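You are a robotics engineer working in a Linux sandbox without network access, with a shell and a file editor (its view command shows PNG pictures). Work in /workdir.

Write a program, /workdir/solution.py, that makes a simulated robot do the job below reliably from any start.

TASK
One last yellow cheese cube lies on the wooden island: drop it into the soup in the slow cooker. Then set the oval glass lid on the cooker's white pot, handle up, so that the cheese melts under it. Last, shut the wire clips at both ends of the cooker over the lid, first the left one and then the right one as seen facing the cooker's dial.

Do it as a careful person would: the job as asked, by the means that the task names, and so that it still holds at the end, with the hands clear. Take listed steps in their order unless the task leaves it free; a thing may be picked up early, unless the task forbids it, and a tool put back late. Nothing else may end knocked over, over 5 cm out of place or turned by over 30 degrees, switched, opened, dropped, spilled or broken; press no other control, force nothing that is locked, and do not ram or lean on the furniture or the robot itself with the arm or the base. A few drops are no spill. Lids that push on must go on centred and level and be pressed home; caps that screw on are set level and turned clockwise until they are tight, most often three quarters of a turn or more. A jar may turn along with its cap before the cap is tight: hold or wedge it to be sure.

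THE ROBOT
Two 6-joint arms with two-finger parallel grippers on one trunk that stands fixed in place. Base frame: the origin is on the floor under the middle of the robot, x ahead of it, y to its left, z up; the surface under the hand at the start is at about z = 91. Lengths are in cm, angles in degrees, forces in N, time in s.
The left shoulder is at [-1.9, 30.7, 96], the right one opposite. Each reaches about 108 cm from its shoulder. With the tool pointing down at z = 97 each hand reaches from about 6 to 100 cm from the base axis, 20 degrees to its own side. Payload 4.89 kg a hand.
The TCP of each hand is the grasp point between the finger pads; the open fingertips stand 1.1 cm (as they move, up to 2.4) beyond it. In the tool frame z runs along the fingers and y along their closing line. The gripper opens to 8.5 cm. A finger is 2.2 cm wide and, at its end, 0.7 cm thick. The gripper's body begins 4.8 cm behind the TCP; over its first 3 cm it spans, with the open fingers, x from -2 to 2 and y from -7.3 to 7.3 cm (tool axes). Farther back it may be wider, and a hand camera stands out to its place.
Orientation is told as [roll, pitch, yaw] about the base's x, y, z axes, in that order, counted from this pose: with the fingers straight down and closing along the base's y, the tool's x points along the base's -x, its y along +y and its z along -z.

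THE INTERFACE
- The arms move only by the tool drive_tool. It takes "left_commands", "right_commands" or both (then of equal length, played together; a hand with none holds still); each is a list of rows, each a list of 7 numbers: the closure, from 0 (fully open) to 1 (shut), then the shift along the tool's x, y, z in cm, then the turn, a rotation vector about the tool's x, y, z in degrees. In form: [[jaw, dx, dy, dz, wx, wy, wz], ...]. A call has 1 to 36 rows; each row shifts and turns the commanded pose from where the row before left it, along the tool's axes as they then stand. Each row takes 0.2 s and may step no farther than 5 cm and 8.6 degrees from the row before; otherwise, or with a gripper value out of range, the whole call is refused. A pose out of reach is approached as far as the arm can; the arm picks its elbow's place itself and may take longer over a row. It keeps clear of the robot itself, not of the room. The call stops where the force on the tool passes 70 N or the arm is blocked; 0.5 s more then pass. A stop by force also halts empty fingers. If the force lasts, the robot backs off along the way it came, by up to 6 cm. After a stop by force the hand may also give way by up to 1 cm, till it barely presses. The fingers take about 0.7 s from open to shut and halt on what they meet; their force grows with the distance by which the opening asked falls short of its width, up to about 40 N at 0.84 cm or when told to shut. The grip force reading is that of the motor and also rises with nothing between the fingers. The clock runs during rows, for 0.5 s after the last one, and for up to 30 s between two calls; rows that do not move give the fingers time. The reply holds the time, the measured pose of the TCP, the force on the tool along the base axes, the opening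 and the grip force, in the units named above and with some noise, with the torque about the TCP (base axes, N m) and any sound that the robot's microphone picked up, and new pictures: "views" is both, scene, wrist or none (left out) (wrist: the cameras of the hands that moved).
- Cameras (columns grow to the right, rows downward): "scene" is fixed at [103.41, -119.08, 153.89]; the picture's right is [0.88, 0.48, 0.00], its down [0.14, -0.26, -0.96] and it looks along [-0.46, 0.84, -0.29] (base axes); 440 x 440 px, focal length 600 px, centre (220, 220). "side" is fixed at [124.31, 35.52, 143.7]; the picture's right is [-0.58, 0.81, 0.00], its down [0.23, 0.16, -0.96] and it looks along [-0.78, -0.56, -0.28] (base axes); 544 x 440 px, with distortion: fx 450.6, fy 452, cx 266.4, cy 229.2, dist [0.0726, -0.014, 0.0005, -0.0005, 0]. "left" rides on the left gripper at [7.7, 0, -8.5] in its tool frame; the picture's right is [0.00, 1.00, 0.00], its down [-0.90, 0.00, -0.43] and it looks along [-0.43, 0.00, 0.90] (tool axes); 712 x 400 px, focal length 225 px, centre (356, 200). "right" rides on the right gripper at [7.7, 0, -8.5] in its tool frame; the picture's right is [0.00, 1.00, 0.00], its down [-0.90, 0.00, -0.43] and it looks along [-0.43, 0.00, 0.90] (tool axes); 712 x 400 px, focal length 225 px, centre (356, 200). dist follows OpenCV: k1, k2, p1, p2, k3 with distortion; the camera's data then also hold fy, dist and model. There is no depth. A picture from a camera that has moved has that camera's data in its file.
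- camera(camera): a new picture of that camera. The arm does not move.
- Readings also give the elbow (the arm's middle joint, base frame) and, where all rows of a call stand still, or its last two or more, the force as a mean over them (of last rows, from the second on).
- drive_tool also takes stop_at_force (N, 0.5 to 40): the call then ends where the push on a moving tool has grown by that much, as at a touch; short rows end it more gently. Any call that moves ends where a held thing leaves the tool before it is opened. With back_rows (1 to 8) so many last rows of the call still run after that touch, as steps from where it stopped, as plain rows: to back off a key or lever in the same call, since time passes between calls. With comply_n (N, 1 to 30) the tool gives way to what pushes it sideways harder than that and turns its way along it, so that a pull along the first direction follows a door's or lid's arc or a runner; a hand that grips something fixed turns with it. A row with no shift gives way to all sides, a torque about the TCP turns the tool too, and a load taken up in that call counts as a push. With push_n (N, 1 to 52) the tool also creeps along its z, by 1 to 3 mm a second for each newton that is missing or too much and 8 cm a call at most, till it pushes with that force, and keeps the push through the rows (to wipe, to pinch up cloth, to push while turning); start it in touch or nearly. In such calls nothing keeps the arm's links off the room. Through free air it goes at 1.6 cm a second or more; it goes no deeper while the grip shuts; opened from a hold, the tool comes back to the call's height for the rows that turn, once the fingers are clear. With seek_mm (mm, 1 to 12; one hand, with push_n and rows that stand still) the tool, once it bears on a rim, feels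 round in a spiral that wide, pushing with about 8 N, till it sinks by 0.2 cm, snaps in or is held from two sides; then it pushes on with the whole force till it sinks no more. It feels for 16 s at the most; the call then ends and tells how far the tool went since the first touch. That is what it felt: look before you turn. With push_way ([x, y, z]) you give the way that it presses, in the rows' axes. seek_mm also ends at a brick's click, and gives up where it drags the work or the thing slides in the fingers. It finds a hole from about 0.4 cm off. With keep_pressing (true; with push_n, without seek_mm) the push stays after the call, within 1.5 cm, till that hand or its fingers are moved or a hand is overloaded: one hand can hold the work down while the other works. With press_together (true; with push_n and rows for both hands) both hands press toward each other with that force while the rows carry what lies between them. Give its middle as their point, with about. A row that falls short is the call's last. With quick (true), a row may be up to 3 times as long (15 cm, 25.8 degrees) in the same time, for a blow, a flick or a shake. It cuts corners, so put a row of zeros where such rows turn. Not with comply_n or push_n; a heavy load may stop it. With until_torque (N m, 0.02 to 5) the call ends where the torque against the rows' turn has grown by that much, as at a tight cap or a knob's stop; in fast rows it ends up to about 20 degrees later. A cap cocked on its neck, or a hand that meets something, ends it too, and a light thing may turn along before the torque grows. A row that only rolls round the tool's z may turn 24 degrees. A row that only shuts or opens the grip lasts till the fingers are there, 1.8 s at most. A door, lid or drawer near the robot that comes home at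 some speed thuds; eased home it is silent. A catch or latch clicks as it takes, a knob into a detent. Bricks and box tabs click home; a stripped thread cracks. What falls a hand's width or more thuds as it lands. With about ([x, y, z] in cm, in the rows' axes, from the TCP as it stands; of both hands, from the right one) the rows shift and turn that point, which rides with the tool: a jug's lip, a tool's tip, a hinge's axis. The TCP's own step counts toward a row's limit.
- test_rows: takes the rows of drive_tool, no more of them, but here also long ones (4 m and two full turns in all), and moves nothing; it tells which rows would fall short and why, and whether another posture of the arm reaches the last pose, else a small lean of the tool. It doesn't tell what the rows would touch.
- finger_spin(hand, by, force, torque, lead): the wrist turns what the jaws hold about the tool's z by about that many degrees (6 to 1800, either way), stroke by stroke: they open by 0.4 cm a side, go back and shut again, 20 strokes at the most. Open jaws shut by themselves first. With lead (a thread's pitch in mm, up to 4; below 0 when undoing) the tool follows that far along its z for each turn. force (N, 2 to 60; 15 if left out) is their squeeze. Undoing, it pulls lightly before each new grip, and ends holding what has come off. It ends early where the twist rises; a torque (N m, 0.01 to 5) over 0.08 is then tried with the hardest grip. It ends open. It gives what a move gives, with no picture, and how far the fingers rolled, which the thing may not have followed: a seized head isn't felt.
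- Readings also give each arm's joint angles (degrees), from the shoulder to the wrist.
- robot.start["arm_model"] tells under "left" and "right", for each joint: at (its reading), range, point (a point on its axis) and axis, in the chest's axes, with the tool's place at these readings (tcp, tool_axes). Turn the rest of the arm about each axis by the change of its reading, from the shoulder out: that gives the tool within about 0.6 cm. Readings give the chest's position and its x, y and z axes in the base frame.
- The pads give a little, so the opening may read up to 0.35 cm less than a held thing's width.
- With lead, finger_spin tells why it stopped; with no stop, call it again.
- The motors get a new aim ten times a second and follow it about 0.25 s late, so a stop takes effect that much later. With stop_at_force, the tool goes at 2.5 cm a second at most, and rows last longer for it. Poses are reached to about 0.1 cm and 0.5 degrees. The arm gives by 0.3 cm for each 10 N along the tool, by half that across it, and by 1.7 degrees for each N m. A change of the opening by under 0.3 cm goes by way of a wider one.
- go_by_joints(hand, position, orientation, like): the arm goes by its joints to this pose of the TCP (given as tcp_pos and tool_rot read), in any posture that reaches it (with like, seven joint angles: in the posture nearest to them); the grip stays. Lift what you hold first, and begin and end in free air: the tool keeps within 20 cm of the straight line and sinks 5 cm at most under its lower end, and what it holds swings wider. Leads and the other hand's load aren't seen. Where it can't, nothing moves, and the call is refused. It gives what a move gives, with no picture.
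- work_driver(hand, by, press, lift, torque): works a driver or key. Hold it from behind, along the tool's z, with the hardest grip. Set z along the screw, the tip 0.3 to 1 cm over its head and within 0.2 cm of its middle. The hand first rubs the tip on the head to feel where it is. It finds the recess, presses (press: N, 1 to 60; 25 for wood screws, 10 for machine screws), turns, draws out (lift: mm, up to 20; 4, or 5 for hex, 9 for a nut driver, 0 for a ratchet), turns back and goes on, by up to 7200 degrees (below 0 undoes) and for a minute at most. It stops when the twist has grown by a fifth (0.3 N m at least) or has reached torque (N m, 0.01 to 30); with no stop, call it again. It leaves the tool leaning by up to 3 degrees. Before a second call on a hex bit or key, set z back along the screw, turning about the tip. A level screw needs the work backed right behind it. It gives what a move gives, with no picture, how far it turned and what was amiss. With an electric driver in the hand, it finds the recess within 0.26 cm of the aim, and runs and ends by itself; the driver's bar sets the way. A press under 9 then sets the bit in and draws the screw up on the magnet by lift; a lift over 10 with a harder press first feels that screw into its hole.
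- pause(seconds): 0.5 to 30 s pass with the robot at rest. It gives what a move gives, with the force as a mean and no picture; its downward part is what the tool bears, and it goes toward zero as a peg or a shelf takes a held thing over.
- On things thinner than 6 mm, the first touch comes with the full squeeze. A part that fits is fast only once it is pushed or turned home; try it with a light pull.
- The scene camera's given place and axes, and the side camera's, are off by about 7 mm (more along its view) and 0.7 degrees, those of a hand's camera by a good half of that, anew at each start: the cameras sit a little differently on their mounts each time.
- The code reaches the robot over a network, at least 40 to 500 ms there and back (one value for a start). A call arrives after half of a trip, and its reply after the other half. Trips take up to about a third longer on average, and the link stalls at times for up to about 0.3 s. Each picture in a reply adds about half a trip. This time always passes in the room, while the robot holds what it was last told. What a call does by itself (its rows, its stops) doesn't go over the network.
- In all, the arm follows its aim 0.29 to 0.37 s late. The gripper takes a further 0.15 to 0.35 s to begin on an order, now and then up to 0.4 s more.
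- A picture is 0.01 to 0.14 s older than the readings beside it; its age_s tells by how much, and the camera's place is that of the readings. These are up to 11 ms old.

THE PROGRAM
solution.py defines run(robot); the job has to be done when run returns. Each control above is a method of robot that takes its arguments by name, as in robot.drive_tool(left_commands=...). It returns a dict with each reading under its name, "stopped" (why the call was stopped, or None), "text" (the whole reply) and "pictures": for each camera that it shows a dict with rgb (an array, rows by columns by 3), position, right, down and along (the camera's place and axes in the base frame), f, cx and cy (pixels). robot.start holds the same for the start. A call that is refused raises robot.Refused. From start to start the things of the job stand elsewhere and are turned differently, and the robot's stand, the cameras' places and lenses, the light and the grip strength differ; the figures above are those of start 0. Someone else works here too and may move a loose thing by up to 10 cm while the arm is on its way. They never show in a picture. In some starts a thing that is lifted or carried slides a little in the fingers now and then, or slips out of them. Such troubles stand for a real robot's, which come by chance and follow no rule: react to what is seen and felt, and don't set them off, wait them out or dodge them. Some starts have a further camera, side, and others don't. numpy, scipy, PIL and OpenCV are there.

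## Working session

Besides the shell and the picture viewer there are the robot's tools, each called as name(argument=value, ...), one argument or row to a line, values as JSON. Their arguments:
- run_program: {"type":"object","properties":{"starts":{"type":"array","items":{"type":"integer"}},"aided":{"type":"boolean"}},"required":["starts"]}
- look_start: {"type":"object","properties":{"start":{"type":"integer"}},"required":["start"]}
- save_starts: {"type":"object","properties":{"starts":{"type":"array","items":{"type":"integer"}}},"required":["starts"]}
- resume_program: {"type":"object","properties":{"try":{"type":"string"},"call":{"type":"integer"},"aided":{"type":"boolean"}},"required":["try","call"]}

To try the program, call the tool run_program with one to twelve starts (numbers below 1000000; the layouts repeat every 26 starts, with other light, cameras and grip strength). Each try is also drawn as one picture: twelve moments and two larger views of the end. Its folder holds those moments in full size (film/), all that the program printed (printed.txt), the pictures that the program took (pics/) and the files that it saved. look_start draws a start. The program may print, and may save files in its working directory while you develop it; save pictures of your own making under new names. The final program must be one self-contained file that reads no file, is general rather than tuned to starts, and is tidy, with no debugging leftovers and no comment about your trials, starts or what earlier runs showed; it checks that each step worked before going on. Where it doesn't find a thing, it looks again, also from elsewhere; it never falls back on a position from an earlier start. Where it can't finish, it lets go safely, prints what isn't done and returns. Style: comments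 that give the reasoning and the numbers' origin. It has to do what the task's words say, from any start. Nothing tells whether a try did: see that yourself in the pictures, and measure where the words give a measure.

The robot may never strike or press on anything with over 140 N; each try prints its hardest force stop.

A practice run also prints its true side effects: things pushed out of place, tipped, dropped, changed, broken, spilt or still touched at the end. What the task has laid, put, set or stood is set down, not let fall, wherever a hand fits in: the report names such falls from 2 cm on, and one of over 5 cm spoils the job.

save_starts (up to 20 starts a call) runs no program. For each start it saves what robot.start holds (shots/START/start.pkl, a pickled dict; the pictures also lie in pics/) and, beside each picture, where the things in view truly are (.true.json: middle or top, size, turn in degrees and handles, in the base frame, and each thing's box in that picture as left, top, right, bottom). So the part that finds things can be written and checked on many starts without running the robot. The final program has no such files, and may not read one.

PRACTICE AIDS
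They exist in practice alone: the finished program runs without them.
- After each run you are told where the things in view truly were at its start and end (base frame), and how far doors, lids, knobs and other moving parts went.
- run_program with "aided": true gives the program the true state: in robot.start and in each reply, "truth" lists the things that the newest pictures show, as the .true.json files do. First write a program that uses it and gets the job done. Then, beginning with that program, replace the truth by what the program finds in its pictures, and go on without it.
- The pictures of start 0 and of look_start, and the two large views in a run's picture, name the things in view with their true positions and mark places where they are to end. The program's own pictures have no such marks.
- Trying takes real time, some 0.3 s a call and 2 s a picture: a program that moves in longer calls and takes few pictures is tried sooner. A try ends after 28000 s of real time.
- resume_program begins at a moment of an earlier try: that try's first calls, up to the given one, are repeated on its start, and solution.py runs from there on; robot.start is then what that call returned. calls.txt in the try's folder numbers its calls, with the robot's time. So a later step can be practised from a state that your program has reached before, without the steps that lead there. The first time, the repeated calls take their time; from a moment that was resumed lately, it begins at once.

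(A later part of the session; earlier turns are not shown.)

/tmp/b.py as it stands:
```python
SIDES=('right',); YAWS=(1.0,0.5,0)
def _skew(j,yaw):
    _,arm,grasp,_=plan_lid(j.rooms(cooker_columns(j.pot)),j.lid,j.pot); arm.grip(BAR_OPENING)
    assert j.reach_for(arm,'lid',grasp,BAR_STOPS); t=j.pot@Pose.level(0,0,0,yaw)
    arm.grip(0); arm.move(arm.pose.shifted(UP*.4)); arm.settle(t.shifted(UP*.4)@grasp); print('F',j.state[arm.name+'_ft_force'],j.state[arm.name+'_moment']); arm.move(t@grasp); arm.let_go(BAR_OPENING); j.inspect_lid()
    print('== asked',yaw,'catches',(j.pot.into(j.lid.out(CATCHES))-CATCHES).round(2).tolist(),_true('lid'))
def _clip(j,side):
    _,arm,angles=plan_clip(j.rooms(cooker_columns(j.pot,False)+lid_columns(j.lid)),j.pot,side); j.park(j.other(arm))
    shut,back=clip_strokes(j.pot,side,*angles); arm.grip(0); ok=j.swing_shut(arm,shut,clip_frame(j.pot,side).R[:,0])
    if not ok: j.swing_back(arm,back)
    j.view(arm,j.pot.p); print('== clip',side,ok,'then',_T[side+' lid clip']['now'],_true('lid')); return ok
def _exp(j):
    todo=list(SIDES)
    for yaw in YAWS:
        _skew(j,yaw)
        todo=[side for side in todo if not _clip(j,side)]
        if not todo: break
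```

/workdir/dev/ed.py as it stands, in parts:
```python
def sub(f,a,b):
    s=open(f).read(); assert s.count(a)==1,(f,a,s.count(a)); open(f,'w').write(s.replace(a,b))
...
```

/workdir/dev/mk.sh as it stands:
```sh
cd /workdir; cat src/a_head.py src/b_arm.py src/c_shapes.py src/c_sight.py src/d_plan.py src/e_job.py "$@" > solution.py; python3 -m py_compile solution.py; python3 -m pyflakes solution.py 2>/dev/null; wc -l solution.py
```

```bash
cd /workdir && cat src/e_job.py
```

```text
# ----------------------------------------------------- moving about, looking
TOUCH = 6.0              # stops a move near things; well over the force's noise of about 1 N


class Workplace:
    """Both arms and what they know of the island."""

    def __init__(self, robot):
        self.robot, self.state = robot, dict(robot.start)
        self.arms = [Arm(robot, name, self.state) for name in ("left", "right")]
        self.belief = Belief()
        self.island_front = None

    @property
    def pot(self):
        return self.belief.poses["pot"]

    @property
    def lid(self):
        return self.belief.poses["lid"]

    def other(self, arm):
        return self.arms[arm is self.arms[0]]

    def columns(self):
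        return cooker_columns(self.pot) + (lid_columns(self.lid) if "lid" in self.belief.poses else [])

    def room(self, arm, coming=()):
        """The room as it is, less what the other arm needs for poses to come."""
        other = self.other(arm)
        return Room(self.columns(), self.island_front, other.balls([other.pose, *coming]))

    def rooms(self, columns):
        """The room that each arm has once the other one is parked."""
        return {arm: Room(columns, self.island_front, self.other(arm).balls([self.other(arm).parking]))
                for arm in self.arms}

    def travel(self, arm, goal):
        way = arm.route(goal, self.room(arm))
        if way is None:
            raise Trouble(f"the {arm.name} arm has no free way")
        arm.cruise(way)

    def park(self, arm):
        if np.linalg.norm(arm.pose.p - arm.parking.p) > 3:
            self.travel(arm, arm.parking)

    def picture(self, arm, reply):
        other = self.other(arm)
        return Picture(reply["pictures"][arm.name], arm.name, arm.gap, other.balls([other.pose]))

    def look(self, arm):
        return self.picture(arm, self.robot.camera(camera=arm.name))

    def view(self, arm, target, zenith=35, azimuth=-35, coming=()):
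        """Pictures (one, or none if there is no way) of a target from 40 cm.

        The camera looks down from the arm's own side; the azimuth is the
        left arm's, and mirrored for the right one.
        """
        room = self.room(arm, coming)
        free = (pose for pose in view_poses(arm, target, 40, zenith, azimuth * arm.side)
                if arm.margin([pose], room, True) >= PLENTY)
        for pose in itertools.islice(free, 20):
            way = arm.route(pose, room)
            if way:
                arm.cruise(way)
                return [self.look(arm)]
        return []

    def track(self, name, pose, spread, pictures):
        """Takes a thing to be near a pose; tells whether the pictures bear that out."""
        fit = self.belief.tracked(name, pose, spread, pictures) if pictures else None
        seen = bool(fit) and fit.shows_well(name)
        self.belief = fit if seen else self.belief.supposing(name, pose, spread)
        return seen

    def confirm(self, name, pictures):
        """Whether a thing is still there; what the pictures add is taken in."""
        if not pictures:
            return False
        fit = same = self.belief.fitted(name, pictures)
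        if not fit.shows_well(name):
            fit = self.belief.tracked(name, self.belief.poses[name], Belief.STANDING, pictures)
        if fit.shows_well(name):
            self.belief = fit
        # A poor view still meets a third of the outline, an empty place a tenth.
        return fit.shows_well(name) or same.quality > 0.35

    def find(self, name, pictures=()):
        """Searches pictures for a thing, and takes new ones from elsewhere until it shows."""
        targets = [self.belief.poses[name].p] if name in self.belief.poses else []
        targets += [np.array([x, y, TABLE]) for x in (40, 70) for y in (0, -35, 35)]
        # The steep views see past the cooker, the flat ones show its dial.
        lookouts = [(arm, target, zenith) for target in targets for zenith in (20, 50)
                    for arm in self.arms]
        pictures, fresh = [], list(pictures)
        for lookout in lookouts + [None]:
            if fresh:
                pictures = pictures[-3:] + fresh
                found = self.belief.searched(name, pictures)
                if found:
                    self.belief = found
                    return
            fresh = self.view(*lookout) if lookout else []
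        raise Trouble(f"the {name} can't be found")

    def survey(self):
        """Finds cooker, lid and cube; gives the close pictures of the soup."""
        pictures = [self.picture(arm, self.robot.start) for arm in self.arms]
        for azimuth in (0, -30, 30):
            # Half a metre over the island the hands clear all that stands on it.
            axes = tool_axes(pointing(azimuth, 32), heading(azimuth + 90))
            for arm in self.arms:
                arm.cruise(line(arm.pose, Pose([52, arm.pose.p[1], TABLE + 49], axes)))
                pictures.append(self.look(arm))
            guess = self.belief.searched("pot", pictures, sure=False)
            if guess:
                break
        else:
            raise Trouble("the cooker can't be found")
        # From afar the rim shows edge-on: good enough to aim at, not to calibrate by.
        self.belief = self.belief.supposing("pot", guess.poses["pot"], Belief.STANDING)
        self.island_front = self.pot.p[0] - ISLAND_FRONT
        close = [picture for arm in self.arms for picture in self.view(arm, self.pot.p)]
        for name in SHAPES:
            self.find(name, pictures + close)
        return close or pictures

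    def reach_for(self, arm, name, grasp, stops):
        """Brings the open fingers round a thing, and looks on the way.

        If it has been moved, the hand draws back, it is found anew, and the answer is False.
        """
        self.park(self.other(arm))
        hover = (self.belief.poses[name] @ grasp).backed(stops[0])
        self.travel(arm, hover)
        for back in (*stops[1:], None):
            if not self.confirm(name, [self.look(arm)]):
                break
            goal = self.belief.poses[name] @ grasp
            if back is None:
                arm.settle(goal)
                return True
            if arm.move(goal.backed(back), 1.5, stop_at_force=TOUCH):
                break
        arm.move(hover)
        self.find(name, [self.look(arm)])
        return False


# ------------------------------------------------------------------- the job
class Job(Workplace):
    """The steps of the task.  Each checks its result, and tries again or raises Trouble."""

    ATTEMPTS = 8
    CATCH_PLAY = 0.35        # a clip's wire loop is about 1 cm wider than its catch

    # The cheese.
    def drop_cheese(self):
        pictures = self.survey()
        spots = self.belief.open_soup(pictures)
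        for _ in range(self.ATTEMPTS):
            plan = plan_cube(self.rooms(self.columns()), self.belief.poses["cube"], self.pot, spots)
            if plan is None:
                raise Trouble("neither hand reaches both the cube and the soup")
            _, arm, grasp = plan
            arm.grip(CUBE_OPENING)
            if not self.reach_for(arm, "cube", grasp, CUBE_STOPS):
                continue
            start = arm.pose
            arm.grip(CUBE - 0.7)        # some 30 N
            arm.move(start.backed(CUBE_STOPS[0]))
            try:
                if arm.holds(CUBE) and self.deliver_cube(arm, spots):
                    return
            except Trouble:
                if arm.holds(CUBE):
                    self.travel(arm, start.backed(CUBE_STOPS[0]))
                    arm.put_down(start, CUBE_OPENING)
                raise
            arm.grip(CUBE_OPENING)
            self.find("cube", [self.look(arm)])
        raise Trouble("the cube can't be held")

    def deliver_cube(self, arm, spots):
        """Takes the held cube to the soup; False if it is lost short of the pot."""
        for _ in range(2):
            plan = plan_drop(arm, self.room(arm), self.pot, spots)
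            if plan is None:
                raise Trouble("the soup is out of reach")
            drop = plan[1]
            self.travel(arm, before_drop(drop))
            if not arm.holds(CUBE):
                # The opening is 13 by 10 cm in half.
                x, y, _ = self.pot.into(arm.pose.p)
                return np.hypot(x / 11, y / 8) < 1
            if self.confirm("pot", [self.look(arm)]):
                break
            self.find("pot")
        else:
            raise Trouble("the pot isn't under the cube")
        arm.move(drop, 1.5, stop_at_force=TOUCH)
        for _ in range(2):
            arm.grip(CUBE_OPENING)
            arm.move(before_drop(drop))
            arm.grip(0)
            if not arm.holds(CUBE):
                return True
            arm.move(drop, 1.5, stop_at_force=TOUCH)
        raise Trouble("the cube sticks to the fingers")

    # The lid.
    def set_lid(self):
        for _ in range(self.ATTEMPTS):
            rooms = self.rooms(cooker_columns(self.pot))
            plan, turned = plan_lid(rooms, self.lid, self.pot), None
            if plan is None:
                # Its own oval, end for end, is the one place known to be free.
                turned = self.lid @ Pose.level(0, 0, 0, 180)
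                plan = plan_lid(rooms, self.lid, turned)
                if plan is None or plan_lid(rooms, turned, self.pot) is None:
                    raise Trouble("neither hand can take the lid to the pot")
            _, arm, grasp, way = plan
            arm.grip(BAR_OPENING)
            if not self.reach_for(arm, "lid", grasp, BAR_STOPS):
                continue
            way = [arm.pose] + [pose @ grasp for pose in way]
            arm.grip(0)
            if not (arm.holds(BAR_WIDTH) and self.carry(arm, way[1:])):
                arm.let_go(BAR_OPENING)
            elif turned:
                arm.put_down(turned @ grasp, BAR_OPENING)
            else:
                try:
                    self.lower_lid(arm, grasp.inverse())
                except Trouble:
                    self.park(self.other(arm))
                    arm.follow(line(arm.pose, way[-1]) + way[-2:1:-1])
                    arm.put_down(way[0], BAR_OPENING)
                    raise
            if self.inspect_lid():
                break
        else:
            raise Trouble("the lid doesn't come to sit")
        for _ in range(3):
            if self.catches_off() < self.CATCH_PLAY:
                break
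            self.straighten_lid()

    @staticmethod
    def carry(arm, way):
        """Follows a way with the lid; False if it slips out."""
        # The first rows lift it; a poor grip shows there, with a short way to fall.
        for part in (way[:3], way[3:]):
            arm.cruise(part)
            if not arm.holds(BAR_WIDTH):
                return False
        return True

    def catches_off(self):
        """How far the lid's catches are beside the middle of their clips, at worst."""
        return np.abs((self.pot.into(self.lid.out(CATCHES)) - CATCHES)[:, 1]).max()

    def measure_lid(self, arm, held):
        """The lid's pose in the tool's frame, from both cameras, given a guess."""
        watching = [self.look(self.other(arm))]
        self.track("lid", arm.pose @ held, Belief.LOOSE, watching + [self.look(arm)])
        if not self.confirm("pot", watching):
            self.find("pot", watching)
        return arm.pose.inverse() @ self.lid

    def lower_lid(self, arm, held):
        """Lets the lid down into the seat, aimed by the free hand's camera, and lets go.

        The seat takes it within some 0.3 cm, and it may have slid in the fingers by more.
        """
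        seat = self.pot @ held.inverse()
        self.belief = self.belief.supposing("lid", arm.pose @ held, Belief.LOOSE)
        self.view(self.other(arm), self.pot.p + UP * HOVER, 40, -70,
                  coming=line(arm.pose, seat) + [seat.backed(CLEAR)])
        held = self.measure_lid(arm, held)
        for _ in range(4):
            arm.cruise(line(arm.pose, self.pot.shifted(UP * HOVER) @ held.inverse(), 2))
            if not arm.holds(BAR_WIDTH):
                break
            held = self.measure_lid(arm, held)
            seat = self.pot @ held.inverse()
            # On the rim it would be borne 0.9 cm too soon.
            if arm.feel_down(seat) < RIM_TOP / 2:
                break
        arm.let_go(BAR_OPENING)
        self.belief = self.belief.supposing("lid", self.pot, Belief.LOOSE)

    def inspect_lid(self):
        """Looks from both sides where the lid has been left; True if it sits in the seat."""
        on_pot = np.linalg.norm(self.lid.p - self.pot.p) < 5
        pictures = [picture for arm in self.arms for picture in self.view(arm, self.lid.p)]
        if on_pot and not self.confirm("pot", pictures):
            self.find("pot", pictures)
        if not (on_pot and self.track("lid", self.pot, Belief.LOOSE, pictures)):
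            self.find("lid", pictures)
            return False
        # With one edge on the rim, its middle is 0.45 cm high and it leans by 2 degrees.
        lid = self.pot.inverse() @ self.lid
        return lid.p[2] < 0.25 and lid.tilt < 1.2

    def straighten_lid(self):
        """Turns and shifts the lid within its seat, which has more play than the clips."""
        plan = plan_lid(self.rooms(cooker_columns(self.pot)), self.lid, self.pot)
        if plan is None:
            raise Trouble("the lid's handle is out of reach")
        _, arm, grasp, _ = plan
        arm.grip(BAR_OPENING)
        if self.reach_for(arm, "lid", grasp, BAR_STOPS):
            arm.grip(0)
            # The arm gives by 0.3 cm under the lid's 9 N: this little just unloads the seat.
            arm.move(arm.pose.shifted(UP * 0.4))
            arm.settle(self.pot.shifted(UP * 0.4) @ grasp)
            arm.move(self.pot @ grasp)
            arm.let_go(BAR_OPENING)
        if not self.inspect_lid():
            raise Trouble("the lid has come out of its seat")

    # The clips.
    def shut_clip(self, side):
        for _ in range(4):
            plan = plan_clip(self.rooms(cooker_columns(self.pot, False) + lid_columns(self.lid)),
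                             self.pot, side)
            if plan is None:
                raise Trouble(f"the {side} clip is out of reach")
            _, arm, angles = plan
            self.park(self.other(arm))
            # The fingers will hide the cooker, so this is the last look.
            if self.confirm("pot", self.view(arm, self.pot.p)):
                shut, back = clip_strokes(self.pot, side, *angles)
                arm.grip(0)
                if self.swing_shut(arm, shut, clip_frame(self.pot, side).R[:, 0]):
                    return
                # The wire has landed on the hook and holds the lid fast.
                self.swing_back(arm, back)
            if not self.inspect_lid():
                raise Trouble("the lid has come out of its seat")
            if self.catches_off() > self.CATCH_PLAY / 2:
                self.straighten_lid()
        raise Trouble(f"the {side} clip doesn't click shut")

    def swing_shut(self, arm, stroke, outward):
        """True if the clip clicks, as it does only where its wire has gone over the hook."""
        self.travel(arm, stroke[0].backed(CLIP_CLEAR).shifted(outward))
        clicks = arm.clicks
        # The clip takes about 1 N; it would take 40 to tip the cooker.
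        if not (arm.move(stroke[0], 2, stop_at_force=TOUCH)
                or arm.follow(stroke[1:-1], stop_at_force=2 * TOUCH)):
            arm.move(stroke[-1].shifted(-0.8 * outward), 0.25, stop_at_force=8)
            arm.move(arm.pose.shifted(2.5 * outward + UP))
        arm.move(arm.pose.backed(CLIP_CLEAR - 2).shifted(outward))
        return arm.clicks > clicks

    def swing_back(self, arm, stroke):
        self.travel(arm, stroke[0].backed(CLIP_CLEAR))
        if not arm.move(stroke[0], 1.5, stop_at_force=TOUCH):
            arm.follow(stroke[1:], stop_at_force=2 * TOUCH)
        arm.move(arm.pose.backed(CLIP_CLEAR), 2)

    def clear_hands(self):
        # The hand that is nearer to the work goes first.
        for arm in sorted(self.arms, key=lambda arm: -arm.pose.p[0]):
            if "pot" in self.belief.poses:
                self.park(arm)


def run(robot):
    job = Job(robot)
    steps = [("cheese in the soup", job.drop_cheese),
             ("lid on the pot", job.set_lid),
             ("left clip shut", lambda: job.shut_clip("left")),
             ("right clip shut", lambda: job.shut_clip("right"))]
    try:
        while steps:
            steps[0][1]()
            print(f"Done: {steps.pop(0)[0]}.")
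    except (Trouble, robot.Refused) as trouble:
        print(f"Stopped: {trouble}.  Not done: {', '.join(name for name, _ in steps)}.")
    try:
        job.clear_hands()
    except (Trouble, robot.Refused) as trouble:
        print(f"The hands stay where they are: {trouble}.")
```

```bash
cd /workdir && cat dev/exp1.py && cat dev/mkexp.py && cat dev/trace.py && cat dev/ed.py && tail -60 solution.py | head -5; ls runs
```

```text
def _skew(j,yaw):
    _,arm,grasp,_=plan_lid(j.rooms(cooker_columns(j.pot)),j.lid,j.pot); arm.grip(BAR_OPENING)
    assert j.reach_for(arm,'lid',grasp,BAR_STOPS); t=j.pot@Pose.level(0,0,0,yaw)
    arm.grip(0); arm.move(arm.pose.shifted(UP*.4)); arm.settle(t.shifted(UP*.4)@grasp); print('F',j.state[arm.name+'_ft_force'],j.state[arm.name+'_moment']); arm.move(t@grasp); arm.let_go(BAR_OPENING); j.inspect_lid()
    print('== asked',yaw,'catches',(j.pot.into(j.lid.out(CATCHES))-CATCHES).round(2).tolist(),_true('lid'))
def _clip(j,side):
    _,arm,angles=plan_clip(j.rooms(cooker_columns(j.pot,False)+lid_columns(j.lid)),j.pot,side); j.park(j.other(arm))
    shut,back=clip_strokes(j.pot,side,*angles); arm.grip(0); ok=j.swing_shut(arm,shut,clip_frame(j.pot,side).R[:,0])
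    if not ok: j.swing_back(arm,back)
    j.view(arm,j.pot.p); print('== clip',side,ok,'then',_T[side+' lid clip']['now'],_true('lid')); return ok
def _exp(j):
    todo=list(SIDES)
    for yaw in YAWS:
        _skew(j,yaw)
        todo=[side for side in todo if not _clip(j,side)]
        if not todo: break
exec(open('dev/lib.py').read())
run,idx,body=sys.argv[1],int(sys.argv[2]),open(sys.argv[3]).read()
n,L=next(logs(run)); p=L[idx]; st=pickle.load(open('shots/%d/start.pkl'%(int(run.split('start')[1])%26),'rb'))
pl={k:(v[0].tolist(),v[1].tolist()) for k,v in p['poses'].items()}
open('/tmp/exp.py','w').write(f'''
def _job(robot):
    robot.start.setdefault('arm_model',{st['arm_model']!r})
    j=Job(robot); j.belief.poses={{k:Pose(*v) for k,v in {pl!r}.items()}}; j.belief.covariance=np.array({p['cov'].tolist()!r}); j.island_front=j.pot.p[0]-52
    return j
'''+body+'''
def run(robot):
    try: _exp(_job(robot))
    finally: _pk.dump(_LOG,open('log.pkl','wb'))
''')


# ---- development tracing
import pickle as _pk, time as _tm
_LOG=[]; _T={}; _J=[]
def _ps(p): return '(%.2f %.2f %.2f y%.1f t%.1f)'%(*p.p,p.yaw,p.tilt)
def _true(name):
    t=_T.get({'pot':'stoneware crock','lid':'glass lid','cube':'cheese cube'}[name])
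    if not t: return ''
    z={'pot':111.8,'lid':t['centre'][2]-3.75,'cube':t['centre'][2]}[name]
    return ' TRUE(%.1f %.1f %.2f y%.0f t%.0f)'%(*t['centre'][:2],z,t['yaw'],t['tilt'])
def _say(*a): print('%5.1f'%_J[0].state['clock'],*a)
def _wrap(cls,name,after):
    f=getattr(cls,name)
    def g(self,*a,**k):
        r=f(self,*a,**k); after(self,r,*a,**k); return r
    setattr(cls,name,g)
_wrap(Workplace,'__init__',lambda s,r,*a:_J.append(s))
def _pic(s,r,arm,reply):
    for t in reply.get('truth') or []: _T[t['name']]=t
    import sys
    tag='/'.join(sys._getframe(i).f_code.co_name for i in (3,4,5) if sys._getframe(i).f_code.co_name not in('g','<listcomp>'))
    _LOG.append(dict(reply['pictures'][arm.name],tag=tag,hand=arm.name,tcp=arm.pose.p,R=arm.pose.R,gap=arm.gap,T=dict(_T),balls=r.balls,clock=s.state['clock'],poses={k:(v.p,v.R) for k,v in s.belief.poses.items()},cov=s.belief.covariance))
_wrap(Workplace,'picture',_pic)
def _st(s,n): return _ps(s.belief.poses[n])+' q%.2f e%.0f'%(s.belief.quality,s.belief.evidence)+_true(n)
def _conf(s,r,n,*a): _say('#%d'%len(_LOG),'confirm',n,r,_st(s,n))
_wrap(Workplace,'confirm',_conf)
_wrap(Workplace,'track',lambda s,r,n,*a:_say('#%d'%len(_LOG),'track',n,r,_st(s,n),'rel',_ps(s.pot.inverse()@s.lid)))
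_wrap(Workplace,'find',lambda s,r,n,*a:_say('#%d'%len(_LOG),'FIND',n,_st(s,n)))
_wrap(Workplace,'view',lambda s,r,arm,*a,**k:r or _say('NO VIEW',arm.name))
_wrap(Workplace,'reach_for',lambda s,r,arm,n,g,*a:_say('reach_for',n,arm.name,'tilt %.0f'%g.tilt,r))
_wrap(Job,'inspect_lid',lambda s,r:_say('inspect',r,_ps(s.pot.inverse()@s.lid)))
_wrap(Arm,'holds',lambda s,r,w:_say('holds',r,s.gap,'Fz',s.state[s.name+'_ft_force'][2]))
_wrap(Arm,'feel_down',lambda s,r,g:_say('feel_down',(s.pose.p-g.p).round(2),'%.1f'%angle_between(s.pose.R,g.R),s.state[s.name+'_ft_force']))
def _fol(s,r,path,**k):
    if r or 'heard' in s.state['text']: _say(s.name,'STOP' if r else '',(r or '')[:70],k,'short',(s.pose.p-path[-1].p).round(2),[e for e in s.state['text'].split('\n') if 'heard' in e])
    elif path and np.linalg.norm(s.pose.p-path[-1].p)>.8: _say(s.name,'OFF',(s.pose.p-path[-1].p).round(2))
_wrap(Arm,'follow',_fol)
_run=run
def run(robot):
    try: _run(robot)
    finally:
        _pk.dump(_LOG,open('log.pkl','wb')); _say('end',_true('lid'),_true('pot'))
_wrap(Job,'catches_off',lambda s,r:_say('catches off %.2f'%r))
_wrap(Job,'straighten_lid',lambda s,r:_say('STRAIGHTENED'))
def sub(f,a,b):
    s=open(f).read(); assert s.count(a)==1,(f,a,s.count(a)); open(f,'w').write(s.replace(a,b))
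def between(f,a,b,new):
    s=open(f).read(); i=s.index(a); j=s.index(b,i) if b else len(s); open(f,'w').write(s[:i]+new+s[j:])
A,B,S,C,D,J=('src/%s.py'%n for n in('a_head','b_arm','c_shapes','c_sight','d_plan','e_job'))
def _say(*a): print('%5.1f'%_J[0].state['clock'],*a)
def _wrap(cls,name,after):
    f=getattr(cls,name)
    def g(self,*a,**k):
        r=f(self,*a,**k); after(self,r,*a,**k); return r
003_start0
004_start0
005_start0
006_start1
007_start1
008_start1
009_start1
010_start3
011_start10
011_start11
011_start22
011_start24
011_start6
011_start8
012_start13
012_start2
012_start24
012_start33
012_start41
012_start6
013_start22
013_start52
013_start6
013_start8
014_start52
015_start52
```

resume_program(
  try="015_start52",
  call=163,
  aided=true,
)

```text
start 52: the program ran to its end; ended at 411 s after 32 calls; force stops 0; side effects: none; picture: runs/016_start52/film.png
truly, at the start (base frame, cm): cheese cube middle [22.8, -21.9, 91.8], turned -34.0 degrees; stoneware crock middle [70.0, -15.0, 105.5], turned -104.0 degrees; glass lid middle [28.4, 1.9, 94.8], turned 103.0 degrees; crock rim top [70.0, -15.0, 111.8], turned -104.0 degrees; left lid clip middle [74.8, 6.6, 111.1], turned to 16.0 degrees (shut 90.0, open 16.0); right lid clip middle [63.7, -36.2, 111.1], turned to 16.0 degrees (shut 90.0, open 16.0); beef crumble middle [61.7, -22.4, 109.6], turned -104.0 degrees; potato chunk middle [60.3, -17.3, 109.3], turned -104.0 degrees; beef crumble middle [62.8, -23.1, 109.9], turned -104.0 degrees; beef crumble middle [60.3, -15.7, 109.6], turned -104.0 degrees; beef crumble middle [63.8, -24.8, 109.9], turned -104.0 degrees; potato chunk middle [63.6, -20.8, 109.4], turned -104.0 degrees; potato chunk middle [62.7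, -17.8, 109.3], turned -104.0 degrees; beef crumble middle [62.2, -14.8, 109.8], turned -104.0 degrees; carrot piece middle [65.4, -23.2, 109.6], turned -104.0 degrees; potato chunk middle [65.9, -25.4, 109.5], turned -104.0 degrees
truly, at the end (base frame, cm): cheese cube middle [76.1, -12.2, 100.1], turned 64.0 degrees; stoneware crock middle [70.0, -15.0, 105.5], turned -104.0 degrees; glass lid middle [70.0, -15.0, 115.5], turned -103.0 degrees; crock rim top [70.0, -15.0, 111.8], turned -104.0 degrees; left lid clip middle [74.1, 3.4, 113.8], turned to 90.0 degrees (shut 90.0, open 16.0); right lid clip middle [64.5, -33.1, 113.8], turned to 90.0 degrees (shut 90.0, open 16.0); carrot piece middle [60.5, -21.8, 109.6], turned -104.0 degrees; beef crumble middle [60.3, -20.6, 109.3], turned -104.0 degrees; beef crumble middle [61.7, -22.5, 109.6], turned -104.0 degrees; potato chunk middle [60.3, -17.3, 109.3], turned -104.0 degrees; beef crumble middle [62.8, -23.1, 109.9], turned -104.0 degrees; beef crumble middle [60.3, -15.7, 109.6], turned -104.0 degrees; beef crumble middle [62.2, -14.8, 109.8], turned -104.0 degrees; potato chunk middle [62.7, -17.8, 109.3], turned -104.0 degrees; potato chunk middle [63.6, -20.8, 109.4], turned -104.0 degrees; beef crumble middle [63.9, -24.8, 109.9], turned -104.0 degrees
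truly, parts that move: left lid clip turns from 90 (shut) to 16 (open) degrees: 16 at the start, 16 to 90 on the way, 90 at the end; right lid clip turns from 90 (shut) to 16 (open) degrees: 16 at the start, 16 to 90 on the way, 90 at the end
353.4 #1 confirm lid True (70.13 -15.04 111.76 y-102.0 t0.3) q0.89 e43 TRUE(70.1 -15.0 111.75 y-102 t0)
358.5 #2 confirm lid True (70.12 -15.03 111.76 y-102.0 t0.3) q0.89 e34 TRUE(70.1 -15.0 111.75 y-102 t0)
362.0 #3 confirm lid True (70.11 -15.03 111.77 y-102.0 t0.4) q0.84 e20 TRUE(70.1 -15.0 111.75 y-102 t0)
365.9 reach_for lid right tilt 10 True
F [0.5, 1.4, -9.5] [-0.12, 0.04, -0.03]
385.0 #5 confirm pot True (70.01 -15.05 111.84 y-103.9 t0.1) q0.89 e73 TRUE(70.0 -15.0 111.80 y-104 t0)
385.0 #5 track lid True (70.00 -15.11 111.77 y-103.1 t0.4) q0.85 e83 TRUE(70.0 -15.0 111.75 y-103 t0) rel (0.06 0.01 -0.07 y0.8 t0.3)
385.0 inspect True (0.06 0.01 -0.07 y0.8 t0.3)
== asked 1.0 catches [[0.06, -0.19, -0.14], [0.05, 0.19, -0.01]]  TRUE(70.0 -15.0 111.75 y-103 t0)
402.8 right   {'stop_at_force': 12.0} short [-0.11 -0.06 -0.06] ['heard: click']
404.6 right STOP stopped in row 5 (right hand): the force on the tool changed by as muc {'stop_at_force': 8} short [-0.25 -0.95 -0.22] []
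== clip right True then 90.0  TRUE(70.0 -15.0 111.75 y-103 t0)
```

```bash
cd /workdir && (echo "SIDES=('left','right'); YAWS=(-2.6,-2,-1.5,-1)"; cat dev/exp1.py) > /tmp/b.py; python3 dev/mkexp.py 013_start52 22 /tmp/b.py; sh dev/mk.sh dev/trace.py /tmp/exp.py; sed -n 60,70p runs/013_start52/calls.txt
```

```text
1432 solution.py
60 118.5 s drive_tool
61 120.1 s drive_tool
62 123.3 s drive_tool
63 123.6 s camera
64 126.5 s drive_tool
65 126.8 s camera
66 131.2 s drive_tool
67 132.9 s drive_tool
68 133.2 s camera
69 135.3 s drive_tool
70 141.3 s drive_tool
```

resume_program(
  try="013_start52",
  call=65,
  aided=true,
)

```text
start 52: the program ran to its end; ended at 402 s after 126 calls; force stops 0; side effects: none; picture: runs/017_start52/film.png
truly, at the start (base frame, cm): cheese cube middle [22.8, -21.9, 91.8], turned -34.0 degrees; stoneware crock middle [70.0, -15.0, 105.5], turned -104.0 degrees; glass lid middle [28.4, 1.9, 94.8], turned 103.0 degrees; crock rim top [70.0, -15.0, 111.8], turned -104.0 degrees; left lid clip middle [74.8, 6.6, 111.1], turned to 16.0 degrees (shut 90.0, open 16.0); right lid clip middle [63.7, -36.2, 111.1], turned to 16.0 degrees (shut 90.0, open 16.0); beef crumble middle [61.7, -22.4, 109.6], turned -104.0 degrees; potato chunk middle [60.3, -17.3, 109.3], turned -104.0 degrees; beef crumble middle [62.8, -23.1, 109.9], turned -104.0 degrees; beef crumble middle [60.3, -15.7, 109.6], turned -104.0 degrees; beef crumble middle [63.8, -24.8, 109.9], turned -104.0 degrees; potato chunk middle [63.6, -20.8, 109.4], turned -104.0 degrees; potato chunk middle [62.7, -17.8, 109.3], turned -104.0 degrees; beef crumble middle [62.2, -14.8, 109.8], turned -104.0 degrees; carrot piece middle [65.4, -23.2, 109.6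], turned -104.0 degrees; potato chunk middle [65.9, -25.4, 109.5], turned -104.0 degrees
truly, at the end (base frame, cm): cheese cube middle [76.1, -12.2, 100.1], turned 63.0 degrees; stoneware crock middle [70.0, -15.0, 105.5], turned -104.0 degrees; glass lid middle [70.1, -15.0, 115.5], turned -105.0 degrees; crock rim top [70.0, -15.0, 111.8], turned -104.0 degrees; left lid clip middle [74.1, 3.4, 113.8], turned to 90.0 degrees (shut 90.0, open 16.0); right lid clip middle [64.5, -33.1, 113.8], turned to 90.0 degrees (shut 90.0, open 16.0); melting cheese piece middle [60.3, -12.2, 109.3], turned -104.0 degrees; beef crumble middle [61.4, -10.5, 109.4], turned -104.0 degrees; melting cheese piece middle [61.7, -9.0, 109.4], turned -104.0 degrees; celery piece middle [61.4, -12.1, 109.4], turned -104.0 degrees; beef crumble middle [60.3, -15.7, 109.6], turned -104.0 degrees; potato chunk middle [63.3, -10.1, 109.7], turned -104.0 degrees; beef crumble middle [62.2, -14.8, 109.8], turned -104.0 degrees; beef crumble middle [63.7, -12.7, 109.6], turned -104.0 degrees; potato chunk middle [60.3, -17.3, 109.3], turned -104.0 degrees; melting cheese piece middle [63.2, -14.0, 109.5], turned -104.0 degrees
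truly, parts that move: left lid clip turns from 90 (shut) to 16 (open) degrees: 16 at the start, 16 to 90 on the way, 90 at the end; right lid clip turns from 90 (shut) to 16 (open) degrees: 16 at the start, 16 to 90 on the way, 90 at the end
 row 3 (right hand): the force on the tool changed by as muc {'stop_at_force': 8} short [-0.41 -1.23 -0.17] []
== clip right False then 42.9  TRUE(70.1 -14.9 111.75 y-106 t0)
245.9 #8 confirm lid True (70.08 -15.00 111.76 y-106.2 t0.3) q0.89 e43 TRUE(70.1 -14.9 111.75 y-106 t0)
251.1 #9 confirm lid True (70.07 -14.99 111.77 y-106.2 t0.3) q0.89 e33 TRUE(70.1 -14.9 111.75 y-106 t0)
254.4 #10 confirm lid True (70.06 -14.99 111.78 y-106.1 t0.4) q0.86 e21 TRUE(70.1 -14.9 111.75 y-106 t0)
254.4 reach_for lid right tilt 10 True
F [0.5, -0.9, -8.2] [-0.01, -0.02, -0.01]
273.5 #12 confirm pot True (70.01 -15.05 111.84 y-103.9 t0.1) q0.89 e72 TRUE(70.0 -15.0 111.80 y-104 t0)
273.5 #12 track lid True (70.06 -15.10 111.80 y-105.7 t0.4) q0.82 e78 TRUE(70.0 -15.0 111.75 y-106 t0) rel (0.04 0.06 -0.04 y-1.8 t0.3)
273.5 inspect True (0.04 0.06 -0.04 y-1.8 t0.3)
== asked -2 catches [[0.01, 0.49, -0.11], [-0.01, -0.38, 0.03]]  TRUE(70.0 -15.0 111.75 y-106 t0)
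295.2 left STOP stopped in row 4 (left hand): the force on the tool changed by as much {'stop_at_force': 8} short [ 0.32  1.35 -0.29] []
== clip left False then 45.9  TRUE(70.0 -15.0 111.75 y-106 t0)
330.9 right   {'stop_at_force': 12.0} short [ 0.02 -0.06 -0.09] ['heard: click']
332.7 right STOP stopped in row 5 (right hand): the force on the tool changed by as muc {'stop_at_force': 8} short [-0.22 -0.97 -0.25] []
== clip right True then 90.0  TRUE(70.1 -15.0 111.75 y-105 t0)
342.7 #15 confirm lid True (70.08 -15.10 111.77 y-105.6 t0.3) q0.90 e43 TRUE(70.1 -15.0 111.75 y-105 t0)
347.7 #16 confirm lid True (70.07 -15.09 111.78 y-105.5 t0.3) q0.89 e33 TRUE(70.1 -15.0 111.75 y-105 t0)
351.2 #17 confirm lid True (70.06 -15.09 111.79 y-105.5 t0.3) q0.84 e20 TRUE(70.1 -15.0 111.75 y-105 t0)
355.2 reach_for lid right tilt 10 True
F [-0.1, -0.7, -9.6] [0.14, -0.04, 0.06]
373.8 #19 confirm pot True (70.01 -15.05 111.85 y-103.9 t0.1) q0.90 e75 TRUE(70.0 -15.0 111.80 y-104 t0)
373.8 #19 track lid True (70.18 -15.14 111.78 y-105.2 t0.3) q0.82 e76 TRUE(70.2 -15.1 111.75 y-105 t0) rel (0.04 0.19 -0.06 y-1.3 t0.2)
373.8 inspect True (0.04 0.19 -0.06 y-1.3 t0.2)
== asked -1.5 catches [[0.02, 0.49, -0.1], [0.01, -0.14, -0.03]]  TRUE(70.2 -15.1 111.75 y-105 t0)
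393.9 left   {'stop_at_force': 12.0} short [-0.13 -0.    0.21] ['heard: click']
395.6 left STOP stopped in row 4 (left hand): the force on the tool changed by as much {'stop_at_force': 8} short [ 0.18  1.06 -0.14] []
== clip left True then 90.0  TRUE(70.1 -15.0 111.75 y-105 t0)
```

```bash
cd /workdir && python3 - <<'E'
exec(open('dev/ed.py').read())
sub(J,"""    CATCH_PLAY = 0.35        # a clip's wire loop is about 1 cm wider than its catch
""","""    # A clip's wire loop is 1 cm wider than the hook on its catch: 0.5 cm to
    # either side, less 0.2 cm for the cameras' error.
    CATCH_PLAY = 0.3
""")
E
sh dev/mk.sh dev/trace.py
```

```text
1408 solution.py
```

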